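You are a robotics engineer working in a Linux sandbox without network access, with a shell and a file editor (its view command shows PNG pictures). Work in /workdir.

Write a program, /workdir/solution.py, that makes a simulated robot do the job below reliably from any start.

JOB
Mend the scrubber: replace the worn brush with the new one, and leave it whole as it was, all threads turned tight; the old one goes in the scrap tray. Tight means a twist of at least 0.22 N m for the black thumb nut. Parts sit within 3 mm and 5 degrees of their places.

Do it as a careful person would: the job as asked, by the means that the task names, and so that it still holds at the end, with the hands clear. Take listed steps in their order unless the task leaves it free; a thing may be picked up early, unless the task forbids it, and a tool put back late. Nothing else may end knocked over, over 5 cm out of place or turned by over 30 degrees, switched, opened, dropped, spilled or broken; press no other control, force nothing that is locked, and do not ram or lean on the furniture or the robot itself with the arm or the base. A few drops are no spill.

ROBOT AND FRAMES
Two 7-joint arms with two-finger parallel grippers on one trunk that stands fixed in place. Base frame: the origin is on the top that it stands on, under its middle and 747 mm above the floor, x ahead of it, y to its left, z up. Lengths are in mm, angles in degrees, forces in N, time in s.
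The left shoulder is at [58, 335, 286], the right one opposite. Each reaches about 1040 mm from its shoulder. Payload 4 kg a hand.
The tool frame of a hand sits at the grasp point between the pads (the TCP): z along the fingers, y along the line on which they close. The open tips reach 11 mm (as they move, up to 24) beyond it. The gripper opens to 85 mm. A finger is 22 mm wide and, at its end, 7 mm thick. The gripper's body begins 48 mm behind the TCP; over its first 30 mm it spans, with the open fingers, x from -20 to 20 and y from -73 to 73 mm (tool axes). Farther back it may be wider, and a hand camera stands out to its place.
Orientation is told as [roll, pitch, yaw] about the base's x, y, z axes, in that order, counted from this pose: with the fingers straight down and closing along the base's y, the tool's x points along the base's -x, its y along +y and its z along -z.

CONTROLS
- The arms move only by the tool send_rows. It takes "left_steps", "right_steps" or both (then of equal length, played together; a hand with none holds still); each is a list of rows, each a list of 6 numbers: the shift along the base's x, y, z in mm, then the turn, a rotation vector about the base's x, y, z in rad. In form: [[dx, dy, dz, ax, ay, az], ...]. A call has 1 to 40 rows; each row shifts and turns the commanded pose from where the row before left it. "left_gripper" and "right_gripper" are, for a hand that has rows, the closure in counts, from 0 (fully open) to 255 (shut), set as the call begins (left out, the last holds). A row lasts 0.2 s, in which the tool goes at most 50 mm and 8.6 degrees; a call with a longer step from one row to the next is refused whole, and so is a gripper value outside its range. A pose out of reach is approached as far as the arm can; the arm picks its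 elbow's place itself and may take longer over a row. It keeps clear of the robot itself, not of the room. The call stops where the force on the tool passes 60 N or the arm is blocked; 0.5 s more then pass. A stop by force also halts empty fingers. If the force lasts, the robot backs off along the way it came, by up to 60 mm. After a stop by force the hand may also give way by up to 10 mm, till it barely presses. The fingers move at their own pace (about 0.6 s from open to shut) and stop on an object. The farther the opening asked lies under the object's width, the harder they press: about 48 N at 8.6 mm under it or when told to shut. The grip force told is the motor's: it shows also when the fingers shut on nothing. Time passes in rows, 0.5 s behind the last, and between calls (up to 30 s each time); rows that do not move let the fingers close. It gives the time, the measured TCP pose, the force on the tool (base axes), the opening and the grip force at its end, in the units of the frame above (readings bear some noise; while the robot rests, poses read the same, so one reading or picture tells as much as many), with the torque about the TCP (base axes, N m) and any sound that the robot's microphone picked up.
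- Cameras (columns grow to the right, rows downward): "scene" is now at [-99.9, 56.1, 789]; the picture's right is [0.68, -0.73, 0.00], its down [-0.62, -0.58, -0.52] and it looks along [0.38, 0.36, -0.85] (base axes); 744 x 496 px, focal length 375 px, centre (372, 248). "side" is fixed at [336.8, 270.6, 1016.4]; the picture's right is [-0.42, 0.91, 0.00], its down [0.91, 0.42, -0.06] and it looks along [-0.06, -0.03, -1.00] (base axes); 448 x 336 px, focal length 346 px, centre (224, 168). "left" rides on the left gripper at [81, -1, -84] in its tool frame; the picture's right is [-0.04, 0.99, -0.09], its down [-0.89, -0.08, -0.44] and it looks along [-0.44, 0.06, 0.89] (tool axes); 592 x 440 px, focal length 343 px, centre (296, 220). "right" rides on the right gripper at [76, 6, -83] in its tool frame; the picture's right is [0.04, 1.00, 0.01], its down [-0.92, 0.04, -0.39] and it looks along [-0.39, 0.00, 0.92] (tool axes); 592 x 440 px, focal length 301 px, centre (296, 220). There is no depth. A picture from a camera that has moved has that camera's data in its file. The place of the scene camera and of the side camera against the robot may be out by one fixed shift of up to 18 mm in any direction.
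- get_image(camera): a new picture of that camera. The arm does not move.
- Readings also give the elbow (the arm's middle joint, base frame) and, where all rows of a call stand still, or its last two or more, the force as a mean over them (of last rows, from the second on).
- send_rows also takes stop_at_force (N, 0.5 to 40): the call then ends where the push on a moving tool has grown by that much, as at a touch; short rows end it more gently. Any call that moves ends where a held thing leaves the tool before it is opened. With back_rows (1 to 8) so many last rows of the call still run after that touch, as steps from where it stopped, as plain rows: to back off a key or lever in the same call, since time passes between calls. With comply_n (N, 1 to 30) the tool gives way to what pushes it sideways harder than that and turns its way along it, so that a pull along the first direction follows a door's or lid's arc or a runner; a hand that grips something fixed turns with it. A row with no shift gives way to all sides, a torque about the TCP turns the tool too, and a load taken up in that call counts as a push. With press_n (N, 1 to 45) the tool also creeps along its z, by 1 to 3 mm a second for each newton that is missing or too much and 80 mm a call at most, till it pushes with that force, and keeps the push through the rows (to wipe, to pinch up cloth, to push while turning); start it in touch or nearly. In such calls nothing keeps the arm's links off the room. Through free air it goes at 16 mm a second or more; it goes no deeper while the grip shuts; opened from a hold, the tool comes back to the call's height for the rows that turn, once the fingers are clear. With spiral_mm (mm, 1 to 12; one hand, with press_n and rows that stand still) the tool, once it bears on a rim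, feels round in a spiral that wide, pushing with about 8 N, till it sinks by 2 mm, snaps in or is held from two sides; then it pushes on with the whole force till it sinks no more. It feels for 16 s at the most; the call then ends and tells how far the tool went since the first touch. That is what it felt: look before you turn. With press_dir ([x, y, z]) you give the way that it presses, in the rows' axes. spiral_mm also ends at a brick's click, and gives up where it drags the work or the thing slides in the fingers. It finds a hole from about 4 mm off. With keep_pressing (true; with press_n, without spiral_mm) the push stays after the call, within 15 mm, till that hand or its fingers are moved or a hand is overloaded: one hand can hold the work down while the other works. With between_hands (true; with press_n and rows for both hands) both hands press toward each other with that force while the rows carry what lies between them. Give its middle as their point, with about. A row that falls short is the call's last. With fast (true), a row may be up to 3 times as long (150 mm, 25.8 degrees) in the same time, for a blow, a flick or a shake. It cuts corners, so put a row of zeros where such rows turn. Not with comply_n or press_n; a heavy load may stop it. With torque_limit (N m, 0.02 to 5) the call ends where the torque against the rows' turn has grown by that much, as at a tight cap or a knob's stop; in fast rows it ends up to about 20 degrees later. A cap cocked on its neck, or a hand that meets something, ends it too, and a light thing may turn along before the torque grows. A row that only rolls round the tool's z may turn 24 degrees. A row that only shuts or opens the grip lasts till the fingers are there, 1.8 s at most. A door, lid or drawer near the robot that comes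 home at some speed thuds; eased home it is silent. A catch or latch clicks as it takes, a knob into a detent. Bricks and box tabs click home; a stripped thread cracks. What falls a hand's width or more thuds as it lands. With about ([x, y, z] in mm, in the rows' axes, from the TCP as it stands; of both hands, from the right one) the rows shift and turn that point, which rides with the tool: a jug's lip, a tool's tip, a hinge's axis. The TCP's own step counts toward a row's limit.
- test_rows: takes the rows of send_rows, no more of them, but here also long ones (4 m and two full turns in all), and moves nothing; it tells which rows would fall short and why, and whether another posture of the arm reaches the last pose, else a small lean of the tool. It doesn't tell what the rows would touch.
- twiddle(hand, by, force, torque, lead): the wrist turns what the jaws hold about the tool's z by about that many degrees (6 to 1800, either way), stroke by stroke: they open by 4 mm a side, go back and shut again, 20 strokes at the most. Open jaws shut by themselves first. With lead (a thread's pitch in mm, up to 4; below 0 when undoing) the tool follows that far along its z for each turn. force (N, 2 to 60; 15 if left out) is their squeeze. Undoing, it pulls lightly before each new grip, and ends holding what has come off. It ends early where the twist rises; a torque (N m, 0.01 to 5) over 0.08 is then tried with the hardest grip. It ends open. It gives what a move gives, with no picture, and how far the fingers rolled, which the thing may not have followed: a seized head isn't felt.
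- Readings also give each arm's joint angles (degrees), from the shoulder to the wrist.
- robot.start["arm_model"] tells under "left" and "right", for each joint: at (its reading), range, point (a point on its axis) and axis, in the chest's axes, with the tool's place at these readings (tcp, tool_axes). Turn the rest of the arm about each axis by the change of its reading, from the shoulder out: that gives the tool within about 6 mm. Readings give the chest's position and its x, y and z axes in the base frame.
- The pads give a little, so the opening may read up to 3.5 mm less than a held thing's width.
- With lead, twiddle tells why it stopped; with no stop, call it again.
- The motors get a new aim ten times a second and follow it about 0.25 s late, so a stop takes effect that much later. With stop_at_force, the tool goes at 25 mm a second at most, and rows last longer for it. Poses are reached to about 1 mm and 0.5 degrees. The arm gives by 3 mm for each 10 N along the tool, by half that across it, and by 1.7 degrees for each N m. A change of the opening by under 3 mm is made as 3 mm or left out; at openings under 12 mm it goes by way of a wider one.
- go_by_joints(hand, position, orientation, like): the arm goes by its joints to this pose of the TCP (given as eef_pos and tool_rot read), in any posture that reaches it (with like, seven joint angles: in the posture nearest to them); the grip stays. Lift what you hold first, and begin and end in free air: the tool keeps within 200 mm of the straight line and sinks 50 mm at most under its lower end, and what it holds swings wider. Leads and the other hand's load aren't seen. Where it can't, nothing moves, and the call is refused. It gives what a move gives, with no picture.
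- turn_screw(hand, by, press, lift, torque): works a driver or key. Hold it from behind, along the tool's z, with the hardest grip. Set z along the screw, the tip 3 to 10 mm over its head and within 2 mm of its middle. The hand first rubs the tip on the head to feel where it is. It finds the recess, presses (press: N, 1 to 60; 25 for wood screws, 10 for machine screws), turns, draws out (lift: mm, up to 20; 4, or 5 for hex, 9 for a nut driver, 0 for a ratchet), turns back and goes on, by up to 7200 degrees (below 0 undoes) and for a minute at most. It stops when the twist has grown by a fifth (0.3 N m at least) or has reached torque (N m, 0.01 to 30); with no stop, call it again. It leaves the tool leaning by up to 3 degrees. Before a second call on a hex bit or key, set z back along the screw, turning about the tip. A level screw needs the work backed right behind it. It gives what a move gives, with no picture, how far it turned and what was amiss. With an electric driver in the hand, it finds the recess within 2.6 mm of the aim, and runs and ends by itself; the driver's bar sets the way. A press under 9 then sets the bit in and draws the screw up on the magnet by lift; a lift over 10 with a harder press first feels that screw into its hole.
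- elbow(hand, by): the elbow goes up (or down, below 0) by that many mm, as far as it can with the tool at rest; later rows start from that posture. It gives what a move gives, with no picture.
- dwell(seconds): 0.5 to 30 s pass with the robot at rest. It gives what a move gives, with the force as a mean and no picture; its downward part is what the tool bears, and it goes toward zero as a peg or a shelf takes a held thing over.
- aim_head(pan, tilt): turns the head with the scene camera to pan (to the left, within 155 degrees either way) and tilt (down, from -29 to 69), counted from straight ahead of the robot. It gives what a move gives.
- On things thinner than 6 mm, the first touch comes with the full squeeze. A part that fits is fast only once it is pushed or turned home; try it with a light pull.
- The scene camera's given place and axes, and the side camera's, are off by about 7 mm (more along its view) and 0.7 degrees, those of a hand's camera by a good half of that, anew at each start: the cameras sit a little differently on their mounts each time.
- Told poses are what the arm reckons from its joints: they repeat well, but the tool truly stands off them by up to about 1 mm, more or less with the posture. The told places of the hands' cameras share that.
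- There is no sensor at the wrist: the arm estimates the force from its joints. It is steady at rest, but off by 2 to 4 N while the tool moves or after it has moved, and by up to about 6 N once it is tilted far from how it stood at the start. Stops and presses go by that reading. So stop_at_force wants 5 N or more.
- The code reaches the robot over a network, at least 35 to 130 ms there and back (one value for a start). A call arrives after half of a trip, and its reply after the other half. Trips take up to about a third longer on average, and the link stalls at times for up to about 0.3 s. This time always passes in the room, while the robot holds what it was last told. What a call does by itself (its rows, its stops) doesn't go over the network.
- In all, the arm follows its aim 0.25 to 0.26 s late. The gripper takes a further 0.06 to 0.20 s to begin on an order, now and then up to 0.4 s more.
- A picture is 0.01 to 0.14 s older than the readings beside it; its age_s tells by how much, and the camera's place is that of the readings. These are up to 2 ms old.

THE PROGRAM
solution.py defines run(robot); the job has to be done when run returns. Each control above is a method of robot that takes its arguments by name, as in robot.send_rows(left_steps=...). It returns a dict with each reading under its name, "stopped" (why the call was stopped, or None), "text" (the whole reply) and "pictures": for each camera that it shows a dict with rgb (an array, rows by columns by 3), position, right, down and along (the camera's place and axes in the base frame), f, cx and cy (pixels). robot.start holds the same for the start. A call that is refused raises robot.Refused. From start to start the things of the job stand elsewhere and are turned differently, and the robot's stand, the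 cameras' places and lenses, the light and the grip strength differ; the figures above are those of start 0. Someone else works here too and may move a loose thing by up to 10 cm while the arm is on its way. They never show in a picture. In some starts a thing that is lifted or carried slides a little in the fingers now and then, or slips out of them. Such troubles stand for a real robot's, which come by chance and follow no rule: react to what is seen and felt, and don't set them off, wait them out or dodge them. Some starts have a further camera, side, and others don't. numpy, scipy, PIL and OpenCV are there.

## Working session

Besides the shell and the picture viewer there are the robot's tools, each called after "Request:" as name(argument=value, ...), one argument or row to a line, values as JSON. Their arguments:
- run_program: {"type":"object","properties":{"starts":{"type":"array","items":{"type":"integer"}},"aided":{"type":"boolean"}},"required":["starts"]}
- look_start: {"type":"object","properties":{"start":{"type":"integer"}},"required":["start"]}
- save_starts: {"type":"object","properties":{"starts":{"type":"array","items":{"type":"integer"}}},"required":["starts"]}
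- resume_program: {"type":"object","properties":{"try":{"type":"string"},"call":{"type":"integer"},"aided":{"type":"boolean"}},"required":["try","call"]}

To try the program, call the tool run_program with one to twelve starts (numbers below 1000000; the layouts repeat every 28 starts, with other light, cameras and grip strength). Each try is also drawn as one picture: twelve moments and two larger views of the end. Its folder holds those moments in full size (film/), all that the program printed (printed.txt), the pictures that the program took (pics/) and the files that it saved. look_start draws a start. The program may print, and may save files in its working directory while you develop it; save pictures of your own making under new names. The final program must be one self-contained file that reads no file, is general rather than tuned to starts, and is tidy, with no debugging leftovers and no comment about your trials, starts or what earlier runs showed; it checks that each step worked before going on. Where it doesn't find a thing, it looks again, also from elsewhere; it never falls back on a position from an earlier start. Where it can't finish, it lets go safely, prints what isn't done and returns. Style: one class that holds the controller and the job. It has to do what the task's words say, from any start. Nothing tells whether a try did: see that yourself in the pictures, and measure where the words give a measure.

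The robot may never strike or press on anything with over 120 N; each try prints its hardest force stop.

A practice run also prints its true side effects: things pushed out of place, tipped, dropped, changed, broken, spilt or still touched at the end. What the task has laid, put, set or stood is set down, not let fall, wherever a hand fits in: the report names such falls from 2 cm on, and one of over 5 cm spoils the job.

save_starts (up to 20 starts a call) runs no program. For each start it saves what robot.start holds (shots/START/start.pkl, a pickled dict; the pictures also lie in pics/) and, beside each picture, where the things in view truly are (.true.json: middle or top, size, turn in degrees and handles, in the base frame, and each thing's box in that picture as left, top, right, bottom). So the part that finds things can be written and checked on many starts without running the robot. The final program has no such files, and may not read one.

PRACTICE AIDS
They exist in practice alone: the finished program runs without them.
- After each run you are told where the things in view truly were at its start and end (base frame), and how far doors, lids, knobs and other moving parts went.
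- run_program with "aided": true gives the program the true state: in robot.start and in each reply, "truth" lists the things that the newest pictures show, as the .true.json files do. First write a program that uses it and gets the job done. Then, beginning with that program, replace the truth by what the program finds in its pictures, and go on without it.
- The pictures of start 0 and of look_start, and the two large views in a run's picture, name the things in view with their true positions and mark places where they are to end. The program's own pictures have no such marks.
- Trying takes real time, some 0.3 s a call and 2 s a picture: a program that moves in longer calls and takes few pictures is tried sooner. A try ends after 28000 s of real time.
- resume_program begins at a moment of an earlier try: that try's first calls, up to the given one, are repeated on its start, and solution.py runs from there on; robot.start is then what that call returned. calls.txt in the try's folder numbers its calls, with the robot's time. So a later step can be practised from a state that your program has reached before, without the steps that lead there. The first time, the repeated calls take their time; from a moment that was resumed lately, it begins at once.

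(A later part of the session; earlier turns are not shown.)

```bash
cd /workdir && sed -n 420,900p core.py
```

```text
        for span in (2.5, 1.5, 1.2):
            steps = np.arange(-span, span + 1.2, 0.1)
            profile = self.colours(shot, apply(plane, centre + rays[:, None] * (radius + steps)[:, None]))
            profile = (2 * profile + np.roll(profile, 1, 0) + np.roll(profile, -1, 0)) / 4
            face = profile[:, steps > span].mean(1)
            change = norm(profile - face[:, None], axis=2) + 1e-6
            depth = change.max(1)
            last = len(steps) - 1 - (change >= depth[:, None] / 2)[:, ::-1].argmax(1).clip(1)
            inner, outer = change[each, last], change[each, last + 1]
            edge = steps[last] + 0.1 * np.clip((inner - depth / 2) / np.maximum(inner - outer, 1e-6), 0, 1)
            weight = trust = np.minimum(depth / np.median(depth), 1)
            for tolerance in (1, 0.5, 0.25, 0.25):
                fit = np.linalg.lstsq(model * weight[:, None], edge * weight, rcond=None)[0]
                error = edge - model @ fit
                weight = trust / (1 + (error / tolerance) ** 2)
            centre, radius = centre + fit * [1, 1, 0], np.clip(radius + fit[2], 2.5, 7)
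        return Record(at=apply(plane, centre), eye=shot.eye[:3, 3], size=radius / HOLE_RADIUS / self.scale,
                      roundness=np.mean(abs(error) < 0.3))

    def hole_near(self, shot, plane, reach):
        holes = self.find_holes(shot, plane, reach)
        return min(holes, key=lambda hole: norm(hole.at - plane[:3, 3]), default=None)

    @staticmethod
    def off_ray(hole, point):
        return norm(np.cross(point - hole.eye, unit(hole.at - hole.eye)))

    @staticmethod
    def triangulate(*sightings):
        rays = [unit(hole.at - hole.eye) for hole in sightings]
        across = [np.eye(3) - np.outer(ray, ray) for ray in rays]
        return np.linalg.solve(sum(across), sum(a @ hole.eye for a, hole in zip(across, sightings)))

    # ---------------------------------------------------------------- finding the scrubber

    def match_scrubber(self, shot, centre, reach):
        """The best match (score, pose, scale) of two bright bars, each with two dark nuts."""
        brightness = np.log(shot.rgb.min(2) + 15)
        x, y, _ = np.moveaxis(grid(np.arange(-81, 82, 3), np.arange(-21, 22, 3)), 2, 0)
        bar = np.clip((14.5 - abs(y)) / 3, 0, 1) * np.clip((np.hypot(abs(x) - STUD_SPAN / 2, y) - 13.5) / 3, 0, 1)
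        bar = cv2.GaussianBlur(bar, (0, 0), 0.8)
        bar = (bar - bar.mean()) / bar.std() / bar.size
        cells, gap, best = int(reach / 3), int(BAR_SPAN / 6), (-np.inf, None, None)
        for scale, yaw in product((0.9, 0.95, 1.0, 1.05, 1.1), range(0, 180, 6)):
            plane = frame(centre, yaw) @ np.diag([3 * scale, 3 * scale, 1, 1]) @ frame([-cells, -cells, 0])
            flat = cv2.warpPerspective(brightness, shot.lens @ (inv(shot.eye) @ plane)[:3, [0, 1, 3]],
                                       (2 * cells, 2 * cells), flags=cv2.INTER_LINEAR | cv2.WARP_INVERSE_MAP,
                                       borderMode=cv2.BORDER_REPLICATE)
            mean = cv2.blur(flat, bar.shape[::-1])
            fit = cv2.filter2D(flat, -1, bar) / np.sqrt(cv2.blur(flat**2, bar.shape[::-1]) - mean**2 + 0.03)
            fit = cv2.dilate(fit, np.ones((3, 3)))
            dark_middle = np.minimum(mean[:-2 * gap], mean[2 * gap:]) - cv2.blur(flat, (40, 30))[gap:-gap]
            score = np.minimum(fit[:-2 * gap], fit[2 * gap:]) + 0.3 * dark_middle.clip(-1, 0.8)
            _, top, _, (column, row) = cv2.minMaxLoc(score)
            if top > best[0]:
                best = top, frame(apply(plane, [column, row + gap, 0]), yaw), scale
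        return best

    def overviews(self):
        """Batches of wide pictures: those at hand first, then new ones from other places."""
        yield [self.picture(data) for data in self.robot.start["pictures"].values()]
        pan = self.robot.start["head pan, tilt"][0]
        for hand in ("left", "right") if pan > 0 else ("right", "left"):
            self.use(hand)
            self.rise(400)
            high = self.aim
            for heading in np.sign(self.attitude(high)[1]) * np.array([100, 10, -80]):
                self.use(hand)
                self.swing(frame(high[:3, 3], bearing(self.wrist(high)) + heading) @ FINGERS_DOWN)
                yield [self.photo()]
            self.stow(hand)
        for pan in (pan, -60, 0, 60):
            self.robot.aim_head(pan=pan, tilt=50)
            yield [self.picture(self.robot.get_image(camera="scene")["pictures"]["scene"])]

    def find_scrubber(self):
        """Find the scrubber and bring the nearer arm over it. Gives its nuts' rough places."""
        for shots in self.overviews():
            score, pose, _ = max((self.match_scrubber(shot, [400, 0, BAR_TOP], 900) for shot in shots),
                                 key=lambda match: match[0])
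            if score < 0.72:
                continue
            worker, idler = ("left", "right") if pose[1, 3] > 0 else ("right", "left")
            self.stow(idler)
            self.use(worker)
            self.rise(380)
            shot = self.look_at(pose[:3, 3], 350)
            score, pose, self.scale = self.match_scrubber(shot, pose[:3, 3], 330)
            corners = grid([-STUD_SPAN / 2, STUD_SPAN / 2], [-BAR_SPAN / 2, BAR_SPAN / 2], NUT_TOP - BAR_TOP)
            nuts = apply(pose, corners.reshape(4, 3) * self.scale)
            if sum(self.hole_near(shot, frame(nut), 14) is not None for nut in nuts) >= 2:
                return nuts
        raise RuntimeError("the scrubber was not found")

    def calibrate(self, nuts):
        """From views all round, solve for the nuts' places and for how the camera sits on the hand."""
        shots, sightings = [], []
        middle, first, second = nuts.mean(0), nuts[:2].mean(0), nuts[2:].mean(0)
        for view in ((middle, 380, -40, -15), (middle, 255, -125), (first, 170, -85, -20), (second, 180, -85),
                     (middle, 255, 0, 0, 20), (middle, 255, 0, 0, -20), (middle, 380, 40, -15), (middle, 255, 125),
                     (first, 180, 85), (second, 170, 85, -20)):
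            self.travel(self.within_reach(self.aimed(*view)))
            shots.append(self.photo())
            for index, nut in enumerate(nuts):
                hole = self.hole_near(shots[-1], frame(nut), 26)
                if hole:
                    sightings.append((shots[-1], index, self.project(shots[-1], hole.at)))
        if min(sum(seen[1] == index for seen in sightings) for index in range(4)) < 4:
            raise RuntimeError("the nuts were not seen from enough sides")

        def errors(guess):
            mount, places = frame(guess[:3], *guess[3:6]), guess[6:].reshape(4, 3)
            return np.concatenate([self.project(Record(eye=shot.eye @ mount, lens=shot.lens), places[index]) - pixel
                                   for shot, index, pixel in sightings] + [guess[:3] / 8, guess[3:6]])

        fit = least_squares(errors, np.append(np.zeros(6), nuts), loss="soft_l1", f_scale=0.5)
        if np.percentile(abs(fit.fun), 85) > 2.0:
            raise RuntimeError("the views of the scrubber do not agree")
        correction = frame(fit.x[:3], *fit.x[3:6])
        self.mount_error = self.mount_error @ correction
        for shot in shots:
            shot.eye = shot.eye @ correction
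        return fit.x[6:].reshape(4, 3), shots

    def goldness(self, shots, brush_pose):
        """How golden a brush's bristles are; worn ones are grey."""
        points = apply(brush_pose, grid(np.arange(-35, 36), np.arange(17, 25), -12) * self.scale)
        tones = np.concatenate([self.tones(shot, points)[self.visible(shot, points)] for shot in shots])
        return np.percentile(tones[:, 0] - tones[:, 2], 75)

    def measure_scrubber(self):
        """Set up the scrubber's frame, its scale and its parts, and tell the worn side from the good one."""
        nuts, shots = self.calibrate(self.find_scrubber())
        across = nuts[2:].mean(0) - nuts[:2].mean(0)
        self.scale = norm(across) / BAR_SPAN
        self.bench = np.sort(nuts[:, 2])[1] - NUT_TOP * self.scale
        bases = [at_height(frame(nuts.mean(0), bearing(across) + turn), self.bench) for turn in (-90, 90)]
        gold = [self.goldness(shots, base @ frame(self.scale * np.array([0, -BAR_SPAN / 2, BRUSH_TOP])))
                for base in bases]
        if abs(gold[0] - gold[1]) < 0.15:
            raise RuntimeError("the worn brush cannot be told from the good one")
        self.base, nuts = (bases[0], nuts) if gold[0] < gold[1] else (bases[1], nuts[::-1])
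        self.studs = apply(inv(self.base), nuts) * [1, 1, 0]
        self.nuts = [self.part("thumb nut", (30, 30, 18), NUT_TOP, frame(nut)) for nut in nuts]
        self.bar = self.part("clamp bar", (164, 26, 10), BAR_TOP, self.seat(BAR_TOP))
        self.worn = self.part("worn brush", (164, 40, 58), BRUSH_TOP, self.seat(BRUSH_TOP))
        self.new = self.part("new brush", (164, 52, 58), BRUSH_TOP, None)
        self.parts = self.nuts + [self.bar, self.worn, self.new]
        shot = self.look_at(nuts[2:].mean(0), 170)
        holes = [self.hole_near(shot, nut.pose, 4) for nut in self.nuts[2:]]
        if not all(holes):
            raise RuntimeError("the scrubber did not stay where it was measured")
        self.landmarks = apply(inv(self.base), [hole.at for hole in holes])
        self.landmark_view = inv(self.base) @ self.aim

    def part(self, name, size, top, pose):
        """A part of this size, whose top stands at this height when it is in its seat."""
        length, width, height = size
        is_nut = length == width
        back = -width / 2 if is_nut else -13
        corners = np.array([*product((-length / 2, length / 2), (back, back + width), (-height, 0))])
        holes = np.array([[0, 0, 0]] if is_nut else [[-STUD_SPAN / 2, 0, 0], [STUD_SPAN / 2, 0, 0]])
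        return Record(name=name, width=width * self.scale, height=height * self.scale, corners=corners * self.scale,
                      holes=holes * self.scale, is_nut=is_nut, is_brush=height > width, top=top,
                      pose=pose, mounted=pose is not None, grasp=None, seen_held=False)

    def seat(self, top, stud=None):
        """The pose of a part with its top at this height: on one stud, or on the worn side's two."""
        place = self.studs[:2].mean(0) if stud is None else self.studs[stud]
        return self.base @ frame(place + top * self.scale * UP, bearing(self.studs[1] - self.studs[0]))

    def over_studs(self, part, pose):
        """Whether at this pose each of a part's holes is in line with a stud of the worn side."""
        offsets = apply(inv(self.base) @ pose, part.holes)[:, None] - self.studs[:2]
        return bool((norm(offsets[..., :2], axis=2).min(1) < 5).all())

    def track_scrubber(self):
        """Follow any shift of the loose scrubber by the two nuts that stay on it."""
        for reach in (12, 130, 12, 130, 12):
            expected = apply(self.base, self.landmarks)
            view = self.base @ self.landmark_view
            if reach < 50 and np.isfinite(self.strain(view)):
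                self.travel(view, None if self.held else OPEN)
                shot = self.photo()
            else:
                shot = self.look_at(expected.mean(0), 160 + reach)
            holes = self.find_holes(shot, frame(expected.mean(0)), STUD_SPAN * self.scale / 2 + reach)
            pairs = [np.array([a.at, b.at]) for a, b in product(holes, holes)
                     if abs(norm(a.at - b.at) - norm(expected[0] - expected[1])) < 1.2]
            if not pairs:
                continue
            seen = min(pairs, key=lambda pair: norm(pair - expected))
            turn = bearing(seen[1] - seen[0]) - bearing(expected[1] - expected[0])
            shift = frame(seen.mean(0), turn) @ frame(-expected.mean(0))
            self.base = shift @ self.base
            for part in self.parts:
                if part.mounted:
                    part.pose = shift @ part.pose
            if reach < 50:
                return
        raise RuntimeError("the scrubber was not found again")

    # ---------------------------------------------------------------- the bench

    def map_bench(self):
        """Map from above where the bench is bare, where low things lie and where tall ones may stand."""
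        shots = [self.look_at(apply(self.base, [0, y, 0]), 450) for y in (260, 0, -280)]
        ticks = np.arange(-MAP_HALF, MAP_HALF, MAP_STEP)
        points = apply(self.base, grid(ticks, ticks))
        beside = (abs(grid(ticks, ticks)[..., :2]) - PLATE_HALF * self.scale).max(2)
        shots += [self.look_at(apply(self.base, [x, -200, 0]), 450) for x in (-120, 120)]
        hues, seen = [], []
        for shot in shots:
            tones = cv2.GaussianBlur(self.tones(shot, points), (0, 0), 1)
            hues.append(tones[..., [0, 2]] - tones[..., [1]])
            outline = self.project(shot, apply(self.base, self.scrubber_corners())).astype(np.int32)
            view = Record(**{**vars(shot), "clear": cv2.fillConvexPoly(shot.clear.copy(), cv2.convexHull(outline), 0)})
            seen.append(self.visible(view, points))
        hues, seen = np.array(hues), np.array(seen)
        around = hues[seen & (beside > 10) & (beside < 90)]
        top_hue = np.median(around[around.sum(1) <= np.median(around.sum(1))], 0)
        other = seen & (norm(hues - top_hue, axis=3) > 0.16)
        red = hues[..., 0] - top_hue[0] > 0.5
        tall = ((other & ~red).sum(0) > seen.sum(0) / 2) | (~seen.any(0) & (beside > 60))
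        tall = cv2.morphologyEx(tall.astype(np.uint8), cv2.MORPH_OPEN, np.ones((9, 9)))
        used = cv2.morphologyEx((other.any(0) | ~seen.any(0)).astype(np.uint8), cv2.MORPH_OPEN, np.ones((2, 2)))
        heights = cv2.dilate(np.maximum(tall * TALL_THING, used * LOW_THING), np.ones((3, 3)))
        self.relief = Record(heights=heights, points=points, corner=self.base @ frame([-MAP_HALF, -MAP_HALF, 0]))
        return shots

    def scrubber_corners(self):
        return np.array([*product(*zip(-PLATE_HALF, PLATE_HALF), (0, NUT_TOP))]) * self.scale

    def height_at(self, points, but=None):
        """The height over the bench of whatever stands under each point."""
        heights = np.zeros(points.shape[:-1])
        if self.relief:
            cells = np.round(apply(inv(self.relief.corner), points) / MAP_STEP).astype(int)
            cells = cells.clip(0, len(self.relief.heights) - 1)
            heights = self.relief.heights[cells[..., 1], cells[..., 0]]
            things = [part for part in self.parts if part.pose is not None and not part.mounted]
            for thing in things + [self.tray, Record(pose=self.base, corners=self.scrubber_corners())]:
                if thing is not None and thing is not but and thing is not self.held:
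                    local = apply(inv(thing.pose), points)[..., :2]
                    over = ((local > thing.corners[0, :2] - 8) & (local < thing.corners[-1, :2] + 8)).all(-1)
                    heights = np.maximum(heights, over * (thing.pose[2, 3] + thing.corners[-1, 2] - self.bench))
        return heights

    def clash(self, pose, opening, but=None):
        """How deep, summed over its outline, the hand would dip into things at this pose."""
        points = apply(pose, self.hand_outline(opening))
        return np.maximum(self.height_at(points, but) + self.bench - points[:, 2], 0).sum()

    def tall_between(self, start, goal):
        lane = grid(np.arange(40, norm((goal - start)[:2]) - 40, 15), [-70, -35, 0, 35, 70])
        return (self.height_at(apply(frame(start, bearing(goal - start)), lane)) >= TALL_THING).any()

    def parking_places(self, part):
        """Poses for a part on bare bench, the roomy and near ones first."""
        points = self.relief.points
        heights = self.height_at(points, part)
        room, headroom = (cv2.distanceTransform((heights < limit).astype(np.uint8), cv2.DIST_L2, 5) * MAP_STEP
                          for limit in (1, TALL_THING))
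        source = self.seat(0)[:3, 3]
        cost = norm(points - source, axis=2) - 2 * np.minimum(room, 60) - np.minimum(headroom, 130)
        cost[(room < part.width / 2 + 15) | (headroom < 60)] = np.inf
        cost, points = cost[::3, ::3].ravel(), points[::3, ::3].reshape(-1, 3)
        footprint = grid(*np.linspace(part.corners[0, :2] - 12, part.corners[-1, :2] + 12, 12).T)
        for index in np.argsort(cost)[:np.isfinite(cost).sum()]:
            if not self.tall_between(source, points[index]):
                for yaw in range(0, 360, 20):
                    pose = frame(points[index] + part.height * UP, yaw)
                    if not self.height_at(apply(pose, footprint), part).any():
                        yield pose

    def see_tray(self, shot):
        """Look for the scrap tray, a red rectangle. Tells whether the picture shows it whole."""
        ticks = np.arange(-600, 600, 2.0)
        plane = shifted(self.base, TRAY_RIM * UP)
        points = apply(plane, grid(ticks, ticks))
        tones, seen = cv2.GaussianBlur(self.tones(shot, points), (0, 0), 1), self.visible(shot, points)
        for level in (0.5, 0.65, 0.8, 0.95, 0.35):
            red = ((tones[..., 0] - tones[..., 1] > level) & seen).astype(np.uint8)
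            red = cv2.morphologyEx(red, cv2.MORPH_OPEN, np.ones((3, 3)))
            for outline in cv2.findContours(red, cv2.RETR_EXTERNAL, cv2.CHAIN_APPROX_SIMPLE)[0]:
                outline = ticks[outline].astype(np.float32)
                centre, sides, yaw = cv2.minAreaRect(outline)
                length, width = max(sides), min(sides)
                if 205 < length < 285 and 125 < width < 180 and cv2.contourArea(outline) > 0.75 * length * width:
                    corners = np.array([*product((-length / 2, length / 2), (-width / 2, width / 2), (-TRAY_RIM, 0))])
                    self.tray = Record(pose=plane @ frame([*centre, 0], yaw + 90 * (sides[1] > sides[0])),
                                       corners=corners)
                    return True
        return False

    def search_points(self, guess, spacing):
        """Places to look at for a thing: where it should be, round there, then round the scrubber."""
        rings = [apply(frame(middle, yaw), [radius, 0, 0]) for middle, radius in
                 ((guess, spacing), ([*self.base[:2, 3], guess[2]], 300)) for yaw in range(0, 360, 60)]
        return [guess] + [point for point in rings if 150 < norm((point - self.shoulder)[:2]) < 950
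                          and self.height_at(point) < TALL_THING]

    def find_tray(self):
        guess = self.tray.pose[:3, 3] if self.tray else apply(self.base, [0, -280, TRAY_RIM])
        if not any(self.see_tray(self.look_at(point, 400)) for point in self.search_points(guess, 120)):
            raise RuntimeError("the scrap tray was not found")

    def in_tray(self, part, pose, margin):
        return (abs(apply(inv(self.tray.pose) @ pose, part.corners)[:, :2]) < self.tray.corners[-1, :2] - margin).all()

    def tray_places(self, part):
        """Poses for a part on the tray's floor, from the middle outward."""
        offsets = sorted(product((0, -15, 15), (0, -15, 15, -30, 30), (0, -12, 12)), key=norm)
        for (x, y, yaw), flip in product(offsets, (0, 180)):
            pose = self.tray.pose @ frame([x, y, TRAY_FLOOR - TRAY_RIM + part.height], yaw + flip)
            pose = pose @ frame(-part.corners.mean(0) * [1, 1, 0])
            if self.in_tray(part, pose, 14):
                yield pose

    # ---------------------------------------------------------------- finding parts

    def sightings(self, part, shot, centre, reach):
        """Groups of holes in a picture that could be this part's, the nearest to centre first."""
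        taken = [hole for other in self.parts if other is not part and other.pose is not None
                 and (other.is_nut or not other.mounted) for hole in apply(other.pose, other.holes)]
        holes = [hole for hole in self.find_holes(shot, frame(centre), reach + part.holes[-1, 0])
                 if all(self.off_ray(hole, point) > 5 for point in taken)]
        pairs = [(a, b) for a, b in combinations(holes, 2)
                 if 0.8 < norm(a.at - b.at) / STUD_SPAN / self.scale < 1.3 and self.one_face(shot, a.at, b.at)]
        paired = [id(hole) for pair in pairs for hole in pair]
        groups = [(hole,) for hole in holes if id(hole) not in paired] if part.is_nut else pairs
        return sorted(groups, key=lambda group: norm(np.mean([hole.at for hole in group], 0) - centre))

    def one_face(self, shot, start, end):
        """Whether one unbroken face runs from one hole to the other."""
        strip = grid(np.arange(9, norm(end - start) - 9), np.arange(-4, 5))
        tones = self.tones(shot, apply(frame(start, bearing(end - start)), strip)).mean(0)
        return norm(tones[3:] - tones[:-3], axis=1).max() < 0.35

    def pose_from(self, part, points, shot):
        """A part's pose from its holes. A brush's streaky side is that of its bristles; others lie as they did."""
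        ways = spanning(points[0], points[-1]), spanning(points[-1], points[0])
        if not part.is_brush:
            return max(ways, key=lambda way: way[:3, 0] @ part.pose[:3, 0])
        zone = grid(np.arange(-55, 55, 0.7), np.arange(17, 25), -8) * self.scale
        return max(ways, key=lambda way: np.median(abs(np.diff(self.tones(shot, apply(way, zone)).mean((0, 2))))))

    def see_part(self, part, reach):
        """Correct a part's pose from where the hand is. Tells whether the part was there."""
        shot = self.photo()
        if abs(part.pose[2, 0]) > 0.03 or part.is_nut:
            holes = [self.hole_near(shot, part.pose @ frame(hole), reach) for hole in part.holes]
            points = np.array([hole.at for hole in holes]) if all(holes) else None
        else:
            points = None
            for a, b in self.sightings(part, shot, part.pose[:3, 3], reach)[:1]:
                points = a.eye + (np.array([a.at, b.at]) - a.eye) * STUD_SPAN * self.scale / norm(a.at - b.at)
                points = points[np.argsort(points @ part.pose[:3, 0])]
        if points is None or norm(points - apply(part.pose, part.holes), axis=1).max() > reach:
            return False
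        turn = 0 if part.is_nut else bearing(points[1] - points[0]) - bearing(part.pose[:3, 0])
        part.pose = frame(points.mean(0), turn) @ shifted(part.pose, -part.pose[:3, 3])
        return True

    def find_part(self, part, guess):
        """Search for a part from guess outward."""
        spots = []
        for point in self.search_points(guess, 130):
            wide = self.look_at(point, 280)
            if self.spot_part(part, point, wide):
                return
            spots += [Record(at=point + spot, eye=wide.eye[:3, 3], shot=wide)
                      for spot in self.find_spots(wide, frame(point), 200, 1.5) if part.is_brush]
            if self.fix_tipped(part, spots):
                return
        raise RuntimeError(f"the {part.name} was not found")

    def spot_part(self, part, point, wide):
        """Seek a part round a point of a wide picture, then closely from two places. Tells whether it is there."""
        tried = []
        for level in sorted((self.bench + part.height, self.seat(NUT_TOP)[2, 3]), key=lambda z: abs(z - point[2])):
            for group in self.sightings(part, wide, np.append(point[:2], level), 180)[:3]:
                if all(self.off_ray(group[0], hole.at) > 10 for hole in tried):
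                    tried += group
                    middle = np.mean([hole.at for hole in group], 0)
                    shots = [self.look_at(middle, 200, aside) for aside in (-0.2, 0.2)] + [wide]
                    if any(self.fix_part(part, middle, *pair) for pair in combinations(shots, 2)):
                        return True
        return False

    def fix_part(self, part, middle, shot, other_shot):
        """Set a part's pose from two pictures. Tells whether both show it."""
        others = self.find_holes(other_shot, frame(middle), 50 + part.holes[-1, 0])
        for holes in self.sightings(part, shot, middle, 35):
            points = [self.second_sight(hole, others) for hole in holes]
            if any(point is None for point in points):
                continue
            if abs(norm(points[-1] - points[0]) - 2 * part.holes[-1, 0]) < 3:
                pose = self.pose_from(part, points, shot)
                mounted = self.over_studs(part, pose)
                studs_show = mounted and pose[2, 3] < self.seat(STUD_TOP + 3)[2, 3]
                if studs_show and part.is_nut:
                    continue
                if studs_show or abs(pose[2, 0]) < 0.03:
                    pose = frame(pose[:3, 3], bearing(pose[:3, 0]))
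                part.pose, part.mounted = at_height(pose, self.seat(part.top)[2, 3]) if studs_show else pose, mounted
                return True
        return False

    def fix_tipped(self, brush, spots):
        """Set the pose of a brush that leans on its bristles: the slant at which two spots are round holes."""
        holes, best = [], 0.7
        for a, b in combinations(spots, 2):
            if norm(a.eye - b.eye) > 60 and norm(a.at - b.at) < 40:
                point = self.triangulate(a, b)
                if self.off_ray(a, point) < 0.8 and 20 < point[2] - self.bench < 90:
                    holes.append(Record(at=point, shots=(a.shot, b.shot)))
        for (a, b), slant in product(permutations(holes, 2), range(35, 71, 7)):
            if abs(norm(a.at - b.at) - STUD_SPAN * self.scale) < 2.5 and abs(a.at[2] - b.at[2]) < 20:
                pose = spanning(a.at, b.at) @ frame(roll=-slant)
                roundness = np.mean([self.fit_rim(shot, pose, centre).roundness
                                     for hole, centre in zip((a, b), brush.holes) for shot in hole.shots])
                if roundness > best:
                    best, brush.pose, brush.mounted = roundness, pose, False
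        return best > 0.7

    def second_sight(self, hole, others):
        """A hole's place in space, if one of the holes of another picture is the same."""
        for other in others:
            point = self.triangulate(hole, other)
            size = hole.size * norm(point - hole.eye) / norm(hole.at - hole.eye)
            parallax = norm(unit(point - hole.eye) - unit(point - other.eye))
            if self.off_ray(hole, point) < 0.8 < size < 1.2 and parallax > 0.15 and 0 < point[2] - self.bench < 140:
                return point
        return None

    # ---------------------------------------------------------------- handling

    def grasp(self, part, yaw=0.0, pitch=0.0, roll=0.0):
        """The tool's pose in a part's frame, with the finger tips short of the part's underside."""
        depth = 23 + abs(roll) / 8 if part.is_brush else 11
        depth = min(depth, part.height - 3 - 11 * abs(np.sin(np.radians(pitch))))
        tips = frame([0, part.corners[:, 1].mean(), -depth], yaw, pitch, roll)
        return tips @ FINGERS_DOWN @ frame(-self.tip_reach(part.width) * UP)

    @staticmethod
    def loose_opening(part):
        return min(part.width + (22 if part.is_brush else 14), OPEN)

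    def effort(self, part, pose):
        return self.strain(pose) + self.clash(pose, self.loose_opening(part), part) / 100

    def best_place(self, part, places, *grasps):
        """The easiest among the first places at which the hand, in each grasp, is clear and within reach."""
        def usable(place):
            return all(np.isfinite(self.strain(place @ grasp))
                       and self.clash(place @ grasp, self.loose_opening(part), part) < 60 * part.is_brush + 1
                       for grasp in grasps)

        return min(islice(filter(usable, places), 12), default=None,
                   key=lambda place: round(2 * sum(self.strain(place @ grasp) for grasp in grasps)))

    def grasps(self, part, rolls=(0,)):
        """The grasps in which the arm can take a part where it is, easiest first."""
        pitches = (0, 8, -8, 16, -16, 24, -24) + ((-32, -40, -48) if part.is_brush else ())
        options = []
        for yaw, pitch, roll in product(range(0, 360, 20 if part.is_nut else 180), pitches, rolls):
            grasp = self.grasp(part, yaw, pitch, roll)
            cost = self.effort(part, part.pose @ grasp) + abs(pitch) / 8 + abs(roll) / 2
            if not part.mounted:
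                cost += self.clash(part.pose @ grasp, self.loose_opening(part), part) / 12
                cost += sum(not apart(part.pose @ grasp, spot, 60) for spot in self.mishap_spots) / 2
            if np.isfinite(cost):
                options.append(Record(cost=cost, pose=grasp, level=self.grasp(part, yaw, pitch), pitch=pitch))
        return sorted(options, key=lambda option: option.cost)

    def pick(self, part, choose):
        """Take a part in the grasp that choose gives, looking first whether it still lies there."""
        confirmed = part.mounted
        for _ in range(3):
            grasp = choose()
```

```bash
cd /workdir && sed -n 900,1360p core.py
```

```text
            grasp = choose()
            if grasp is None:
                raise RuntimeError(f"the {part.name} cannot be reached")
            self.travel(self.within_reach(part.pose @ grasp.pose @ frame(-70 * UP)), OPEN)
            if confirmed or self.see_part(part, 8):
                break
            expected = part.pose[:3, 3]
            self.find_part(part, expected)
            confirmed = norm(part.pose[:3, 3] - expected) < 2.5
        else:
            raise RuntimeError(f"the {part.name} was not where it was seen")
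        goal = part.pose @ grasp.pose
        gap = 32 if part.is_brush else 18
        self.move(goal @ frame(-gap * UP), opening=self.loose_opening(part))
        self.settle(goal @ frame(-gap * UP))
        if self.feel((goal - self.aim)[:3, 3], pace=3) and norm((goal - self.tool)[:3, 3]) > 2.5:
            raise RuntimeError(f"the fingers met something at the {part.name}")
        self.grip(SHUT)
        rolled = not np.allclose(grasp.pose, grasp.level)
        if not -5 < self.opening - part.width < (20 if rolled else 4):
            raise RuntimeError(f"the fingers did not close on the {part.name}")
        slide = apply(inv(part.pose), self.tool[:3, 3]) - grasp.pose[:3, 3]
        self.hold(part, shifted(grasp.level, slide * [1, 0, 1]))
        if part.mounted:
            self.draw_off(part)
        else:
            if not rolled:
                self.see_held()
            self.move(self.within_reach(shifted(self.aim, 20 * UP)))

    def hold(self, part, grasp):
        self.held, part.grasp, part.seen_held = part, grasp, False

    def held_pose(self):
        return self.tool @ inv(self.held.grasp)

    def check_grip(self):
        part = self.held
        if part and (self.opening < part.width - 8 or "left the" in (self.readings["stopped"] or "")):
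            part.pose, self.held, self.lost = self.held_pose(), None, part
            raise RuntimeError(f"the {part.name} slipped out of the fingers")

    def find_lost(self):
        """Find the part that has slipped; the studs may hide the holes of one that has slid down them."""
        part, seat = self.lost, self.seat(self.lost.top)
        if part.is_nut or not (part.mounted or self.over_studs(part, part.pose)):
            self.find_part(part, np.append(part.pose[:2, 3], self.bench + part.height))
        elif not self.spot_part(part, seat[:3, 3], self.look_at(seat[:3, 3], 280)):
            part.pose, part.mounted = seat, True
        self.lost = None

    def see_held(self):
        """Correct the grasp by where the held part's holes show; once seen, they must stay. Tells whether any showed."""
        part, shot, pose = self.held, self.photo(), self.held_pose()
        seen = [(hole, self.hole_near(shot, pose @ frame(hole), 12)) for hole in part.holes]
        model = np.array([hole for hole, found in seen if found])
        found = np.array([apply(inv(pose), found.at) for _, found in seen if found])
        if not len(found):
            return False
        nearest = norm(apply(pose, found) - shot.eye[:3, 3], axis=1).argmin()
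        misses, tolerance = norm(found - model, axis=1), 1.2 if part.seen_held else 3.0
        if misses[nearest] > tolerance or misses.max() > tolerance + 2:
            raise RuntimeError(f"the {part.name} does not sit in the fingers as it should")
        part.grasp = inv(frame(found[nearest], bearing(found[-1] - found[0])) @ frame(-model[nearest])) @ part.grasp
        part.seen_held = True
        return True

    def draw_off(self, part):
        """Lift the held part straight off the studs."""
        rise = self.seat(STUD_TOP)[2, 3] + part.height + 8 - self.held_pose()[2, 3]
        if rise > 1 and self.feel(rise * UP, pace=4, force=12):
            raise RuntimeError(f"the {part.name} sticks on the studs")
        part.mounted = False

    def release(self):
        part = self.held
        part.pose, self.held = self.held_pose(), None
        part.pose = frame(part.pose[:3, 3], bearing(part.pose[:3, 0]))
        self.grip(self.loose_opening(part))
        self.move(self.within_reach(self.aim @ frame(-35 * UP)))

    def set_down(self, places, *next_grasps):
        """Set the held part down at one of the places, and see that it stands there."""
        part = self.held
        place = self.best_place(part, places, part.grasp, *next_grasps)
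        if place is None:
            raise RuntimeError(f"there is no room to set the {part.name} down")
        self.travel(shifted(place @ part.grasp, 16 * UP))
        if not self.feel(-30 * UP):
            raise RuntimeError(f"nothing bears the {part.name}")
        self.release()
        self.move(self.within_reach(self.aim @ frame(-35 * UP)), opening=OPEN)
        part.pose = at_height(part.pose, place[2, 3])
        if not self.see_part(part, 15):
            self.find_part(part, place[:3, 3])

    def offer(self, seat):
        """Line the held part up over its seat, and lower it till it bears. Gives the height it still lacks."""
        part = self.held
        above = at_height(seat, self.seat(STUD_TOP)[2, 3] + part.height + 6)
        self.move(above @ part.grasp)
        if not self.see_held():
            self.move(self.within_reach(shifted(self.aim, 60 * UP)))
            if not self.see_held():
                raise RuntimeError(f"the {part.name} does not show between the fingers")
        self.settle(above @ part.grasp)
        self.feel(-(self.lack(seat) + 7) * UP, pace=1.5)
        if self.lack(seat) > 1.5:
            self.feel(-(self.lack(seat) + 7) * UP, pace=1, force=12)
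        return self.lack(seat)

    def lack(self, seat):
        return self.held_pose()[2, 3] - seat[2, 3]

    def grope(self, seat):
        """Feel round with a part that catches on the studs, till it sinks."""
        self.send([self.aim] * 3, press_n=8, spiral_mm=3, press_dir=[0, 0, -1])
        self.aim = self.tool
        self.feel(-(self.lack(seat) + 9) * UP, force=10)

    def slip_on(self, seat):
        """Lower the held brush or bar over the studs till it lies at its seat."""
        part = self.held
        self.travel(at_height(seat, self.seat(STUD_TOP)[2, 3] + part.height + 32) @ part.grasp)
        self.offer(seat)
        for _ in range(3):
            if self.lack(seat) > 3:
                self.grope(seat)
        if abs(self.lack(seat)) > 3:
            raise RuntimeError(f"the {part.name} did not go onto the studs")
        part.mounted = True

    # ---------------------------------------------------------------- threads

    def plan_strokes(self, stud):
        """The lean of the tool and the range of headings in which a nut is best turned."""
        nut, place = self.nuts[stud], self.seat(NUT_TOP, stud)[:3, 3]
        headings = bearing(place - self.shoulder) + np.arange(-130, 131, 10)
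        options = []
        for pitch in (0, 8, -8, 16, -16, 24, -24):
            grasp = self.grasp(nut, 0, pitch)
            costs = [self.effort(nut, frame(place, yaw) @ grasp) + self.strain(frame(place + 15 * UP, yaw) @ grasp)
                     for yaw in headings]
            for first, last in combinations(range(len(headings)), 2):
                if 6 <= last - first <= 20:
                    cost = max(costs[first:last + 1]) + abs(pitch) / 8 + 60 / (last - first)
                    options.append(Record(cost=cost, grasp=grasp, pitch=pitch,
                                          ends=(headings[first], headings[last])))
        best = min(options, key=lambda option: option.cost)
        if not np.isfinite(best.cost):
            raise RuntimeError("a thumb nut is out of reach")
        return best

    def straddle(self, stud):
        """Put the open fingers round a nut on its stud, midway in their stroke."""
        nut = self.nuts[stud]
        for _ in range(3):
            strokes = self.plan_strokes(stud)
            heading = np.mean(strokes.ends)
            self.travel(self.within_reach(frame(nut.pose[:3, 3] + 50 * UP, heading) @ strokes.grasp), 60)
            if self.see_part(nut, 8):
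                goal = frame(nut.pose[:3, 3], heading) @ strokes.grasp
                self.move(shifted(goal, 18 * UP), opening=self.loose_opening(nut))
                if self.feel((goal - self.aim)[:3, 3], pace=3):
                    raise RuntimeError("the fingers met something at a thumb nut")
                return strokes
            self.track_scrubber()
        raise RuntimeError("a thumb nut is not on its stud")

    def sweep(self, nut, strokes, start, end, rise=0.0, press=0.0, **options):
        """Turn the hand about a nut's axis, aiming lower by press."""
        count = int(np.ceil(abs(end - start) / (8 if strokes.pitch else 12))) + 1
        self.send([frame(nut.pose[:3, 3] + (share * rise - press) * UP, start + share * (end - start)) @ strokes.grasp
                   for share in np.linspace(0, 1, count)], **options)

    def heading_in(self, strokes):
        middle = np.mean(strokes.ends)
        return middle + wrap(bearing(self.tool[:3, 0]) - middle)

    def stroke(self, nut, strokes, start, end, press=0.0):
        """Turn a nut in a light grip, and learn its true axis from how the hand is led. Tells whether it resisted."""
        self.close_on(nut, nut.width - LIGHT_GRIP)
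        before, opening = self.tool @ inv(strokes.grasp), self.opening
        self.sweep(nut, strokes, start, end, LEAD * (end - start) / 360, press, torque_limit=0.36)
        after, turned = self.tool @ inv(strokes.grasp), self.heading_in(strokes) - start
        if abs(turned) > 80:
            turn = frame(yaw=turned)[:2, :2]
            axis = np.linalg.solve(np.eye(2) - turn, after[:2, 3] - turn @ before[:2, 3])
            nut.pose = shifted(nut.pose, np.append((axis - nut.pose[:2, 3]).clip(-3, 3) * 0.7, 0))
        nut.pose = shifted(nut.pose, LEAD * turned / 360 * UP)
        return bool(self.readings["stopped"]) or abs(self.opening - opening) > 0.2

    def close_on(self, nut, opening):
        self.grip(opening)
        if abs(self.opening - nut.width) > 5 or self.reading("finger_force") < 5:
            raise RuntimeError("the fingers did not close on the thumb nut")

    def let_off(self, nut):
        """Open the fingers. Gives the twist that they bore, which is by how much the reading falls."""
        before = self.twist
        self.grip(self.loose_opening(nut))
        return before - self.twist

    def turn_back(self, nut, strokes, heading):
        """Turn the open fingers round a nut to a heading."""
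        if self.opening < nut.width + 5:
            self.let_off(nut)
        self.sweep(nut, strokes, self.heading_in(strokes), heading)
        self.trim_aim()

    def unscrew(self, stud):
        """Turn a nut loose, stroke by stroke, till a light pull lifts it off its stud."""
        nut, strokes = self.nuts[stud], self.straddle(stud)
        start, end = strokes.ends
        free_height = self.seat(STUD_TOP - STUD_TIP)[2, 3] + nut.height
        self.turn_back(nut, strokes, start)
        self.close_on(nut, SHUT)
        self.sweep(nut, strokes, start, start + 25)
        for _ in range(int(12 * 360 / (end - start))):
            self.turn_back(nut, strokes, start)
            self.stroke(nut, strokes, start, end)
            nut.pose = at_height(nut.pose, min(nut.pose[2, 3], free_height))
            if nut.pose[2, 3] > free_height - 3 and self.comes_off(nut):
                self.hold(nut, strokes.grasp)
                return self.draw_off(nut)
        raise RuntimeError("a thumb nut does not come off")

    def comes_off(self, nut):
        """Pull lightly at a nut, and tell whether it follows."""
        self.close_on(nut, SHUT)
        start = at_height(self.aim, self.tool[2, 3])
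        for pull in (2.5, 5.0):
            self.send([shifted(start, pull * UP)] * 3)
            if self.tool[2, 3] < start[2, 3] + pull - 1.35:
                self.send([start])
                return False
        return True

    def start_thread(self, stud, strokes):
        """Set the held nut on its stud, give it a first turn, and pull to see that the thread has caught."""
        nut, (end, start) = self.held, strokes.ends
        seat = frame(self.seat(STUD_TOP - STUD_TIP, stud)[:3, 3] + nut.height * UP, start)
        self.travel(frame(seat[:3, 3] + 35 * UP, (start + end) / 2) @ nut.grasp)
        for allowed in (2.0, 0.0, 0.0):
            lack = self.offer(seat)
            if abs(lack) > 7:
                break
            if lack > allowed:
                self.grope(seat)
            nut.pose, nut.mounted, strokes.grasp = frame(self.held_pose()[:3, 3], start), True, nut.grasp
            self.stroke(nut, strokes, start, end, press=1.5)
            nut.mounted = not self.comes_off(nut)
            if nut.mounted:
                self.held = None
                return
        raise RuntimeError("a thumb nut did not catch its thread")

    def tighten(self, stud, strokes):
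        """Run a nut down, warily wherever it may have reached the bar, and pull it tight."""
        nut, (end, start) = self.nuts[stud], strokes.ends
        home, resisted = self.seat(NUT_TOP, stud)[2, 3], False
        for _ in range(int(14 * 360 / (start - end))):
            self.turn_back(nut, strokes, start)
            if not resisted and nut.pose[2, 3] > home + 1.5:
                resisted = self.stroke(nut, strokes, start, end, press=0.5) or abs(self.let_off(nut)) > TWIST_NOISE
            elif self.run_home(nut, strokes) and self.pull_tight(nut, strokes):
                return self.move(self.within_reach(shifted(self.aim, 35 * UP)))
            else:
                nut.pose, resisted = at_height(nut.pose, max(nut.pose[2, 3], home)), False
        raise RuntimeError("a thumb nut does not get tight")

    def run_home(self, nut, strokes):
        """Make one light stroke in short steps. Tells whether the nut stopped; its ribs then push the pads apart."""
        (end, start), unloaded = strokes.ends, np.mean(self.idle_twists)
        self.close_on(nut, nut.width - LIGHT_GRIP)
        for heading in np.arange(start - 11, end, -11):
            opening, nut.pose = self.opening, shifted(nut.pose, -LEAD * 11 / 360 * UP)
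            self.sweep(nut, strokes, heading + 11, heading, press=0.5)
            if self.opening > opening + 0.15 or abs(self.twist - unloaded) > TIGHT + TWIST_NOISE / 2:
                return True
        return False

    def pull_tight(self, nut, strokes):
        """Ease a nut on in the hardest grip, bearing down so that the scrubber stays, and read the twist at each step.

        Tells whether the twist passed the one asked for by more than the readings' noise can account for.
        """
        def turned(angle, press):
            return [frame(nut.pose[:3, 3] - press * UP, start - angle) @ strokes.grasp] * 2

        start, twists = np.mean(strokes.ends) + 15, np.empty(0)
        self.turn_back(nut, strokes, start)
        unloaded = np.mean(self.idle_twists)
        self.close_on(nut, SHUT)
        for angle in range(2, 36, 2):
            self.send(turned(angle, 5))
            twists = np.append(twists, abs(self.twist - unloaded))
            tight = (twists - TIGHT).clip(0).sum() > TWIST_NOISE
            if tight or len(twists) >= 6 and twists[-6:].max() < TWIST_NOISE:
                break
        self.send(turned(angle + 4, 5) + turned(angle + 4, 0))
        self.let_off(nut)
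        return tight

    # ---------------------------------------------------------------- the job

    def survey_bench(self):
        self.relief = None
        if not any(self.see_tray(shot) for shot in self.map_bench()[2:]):
            self.find_tray()

    def find_new_brush(self):
        """Spot the new brush from high up, enter its board in the map as flat, and then look closely."""
        guess = apply(self.base, [0, 290, BOARD_TOP + self.new.height])
        for point in self.search_points(guess, 150):
            for a, b in self.sightings(self.new, self.look_at(point, 370), point, 280):
                if abs(norm(a.at - b.at) / STUD_SPAN / self.scale - 1) < 0.05:
                    middle = (a.at + b.at) / 2
                    board = norm((self.relief.points - middle)[..., :2], axis=2) < 185
                    self.relief.heights[board] = np.minimum(self.relief.heights[board], BOARD_TOP)
                    return self.find_part(self.new, middle)
        raise RuntimeError("the new brush was not found")

    def grasp_toward(self, part, places):
        """The easiest grasp of a part in which it can also be set down at one of the places."""
        return next((grasp for grasp in self.grasps(part)
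                     if self.best_place(part, places(part), grasp.pose) is not None), None)

    def remove_nut(self, stud):
        nut = self.nuts[stud]
        if nut.mounted:
            self.unscrew(stud)
        else:
            self.pick(nut, lambda: self.grasp_toward(nut, self.parking_places))
        axis = nut.pose[:3, 3]
        self.set_down(self.parking_places(nut))
        self.track_scrubber()
        felt = apply(inv(self.base), axis) * [1, 1, 0]
        if norm(felt - self.studs[stud]) < 2.5:
            self.studs[stud] = felt

    def remove_bar(self):
        self.track_scrubber()
        self.pick(self.bar, lambda: self.grasp_toward(self.bar, self.parking_places))
        self.set_down(self.parking_places(self.bar))

    def scrap_worn_brush(self):
        self.track_scrubber()
        self.pick(self.worn, lambda: self.grasp_toward(self.worn, self.tray_places))
        any(self.see_tray(self.look_at(self.tray.pose[:3, 3], 350, aside)) for aside in (0.55, -0.55))
        self.set_down(self.tray_places(self.worn))
        self.find_tray()
        if not self.in_tray(self.worn, self.worn.pose, 0):
            raise RuntimeError("the worn brush is not in the tray")

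    def grasp_for_seat(self, part):
        """The grasp in which taking a part and putting it in its seat is easiest."""
        seat = self.seat(part.top)
        options = [(grasp.cost + self.effort(part, seat @ grasp.pose), grasp) for grasp in self.grasps(part)]
        cost, grasp = min(options, key=lambda option: option[0], default=(np.inf, None))
        return grasp if np.isfinite(cost) else None

    def bring_near(self, part):
        """Fetch a part that lies awkwardly to a place from which it can be put in its seat."""
        fitting = self.grasps(Record(**{**vars(part), "pose": self.seat(part.top), "mounted": True}))[:1]
        if not fitting:
            raise RuntimeError(f"the seat of the {part.name} is out of reach")
        self.pick(part, lambda: next((
            grasp for grasp in self.grasps(part, range(-40, 41, 4) if part.is_brush else (0,))[:12]
            if self.best_place(part, self.parking_places(part), grasp.level, fitting[0].pose) is not None), None))
        self.set_down(self.parking_places(part), fitting[0].pose)

    def fit(self, part):
        """Put the new brush or the bar on the two studs."""
        if self.grasp_for_seat(part) is None:
            self.bring_near(part)
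        self.track_scrubber()
        self.pick(part, lambda: self.grasp_for_seat(part))
        self.slip_on(self.seat(part.top))
        self.release()

    def fit_nut(self, stud):
        nut = self.nuts[stud]
        self.track_scrubber()
        if nut.mounted:
            strokes = self.straddle(stud)
            if self.comes_off(nut):
                self.hold(nut, strokes.grasp)
                self.draw_off(nut)
        else:
            strokes = self.plan_strokes(stud)
            self.pick(nut, lambda: next((grasp for grasp in self.grasps(nut) if grasp.pitch == strokes.pitch), None))
            nut.grasp = frame(yaw=-bearing(nut.grasp[:3, 0])) @ nut.grasp
        if self.held:
            self.start_thread(stud, strokes)
        self.tighten(stud, strokes)
        self.track_scrubber()
        self.find_part(nut, nut.pose[:3, 3])
        if abs(nut.pose[2, 3] - self.seat(NUT_TOP, stud)[2, 3]) > 3.5:
            self.remove_nut(stud)
            raise RuntimeError("a thumb nut jammed above the bar")

    def check_nut(self, stud):
        self.tighten(stud, self.straddle(stud))

    def let_go(self):
        """After a mishap: set down what is held, and bring the hand clear."""
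        self.aim = self.tool
        if self.held and not self.held.mounted:
            if self.over_studs(self.held, self.held_pose()):
                self.draw_off(self.held)
            self.set_down(self.parking_places(self.held))
        else:
            self.held = None
            self.grip(min(self.opening + 14, OPEN))
            self.move(self.within_reach(at_height(self.aim, max(self.aim[2, 3], self.bench + NUT_TOP) + 50)))

    def attempt(self, step, *arguments):
        """Do one step, starting it afresh after a mishap. Tells whether it got done."""
        for _ in range(8):
            try:
                if self.lost:
                    self.find_lost()
                step(*arguments)
                return True
            except (RuntimeError, self.robot.Refused) as mishap:
                print(f"Mishap: {mishap}.")
                self.mishap_spots.append(self.tool)
            for _ in range(2):
                try:
                    self.let_go()
                    break
                except (RuntimeError, self.robot.Refused) as mishap:
                    print(f"Mishap while letting go: {mishap}.")
        return False

    def mend(self):
        steps = [("find and measure the scrubber", self.measure_scrubber),
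                 ("find the tray and room on the bench", self.survey_bench),
                 ("find the new brush", self.find_new_brush),
                 ("take off the first nut", self.remove_nut, 0),
                 ("take off the second nut", self.remove_nut, 1),
                 ("take off the clamp bar", self.remove_bar),
                 ("put the worn brush in the tray", self.scrap_worn_brush),
                 ("fit the new brush", lambda: self.fit(self.new)),
                 ("fit the clamp bar", lambda: self.fit(self.bar)),
                 ("fit and tighten the first nut", self.fit_nut, 0),
                 ("fit and tighten the second nut", self.fit_nut, 1),
                 ("check that the third nut is tight", self.check_nut, 2),
                 ("check that the fourth nut is tight", self.check_nut, 3),
                 ("bring the hand clear", self.rise, 300)]
        self.use("right")
        while steps and self.attempt(*steps[0][1:]):
            print(f"Done: {steps.pop(0)[0]}.")
        print("Not done: " + "; ".join(step[0] for step in steps) + "." if steps else "The scrubber is mended.")


def run(robot):
    ScrubberMender(robot).mend()
```

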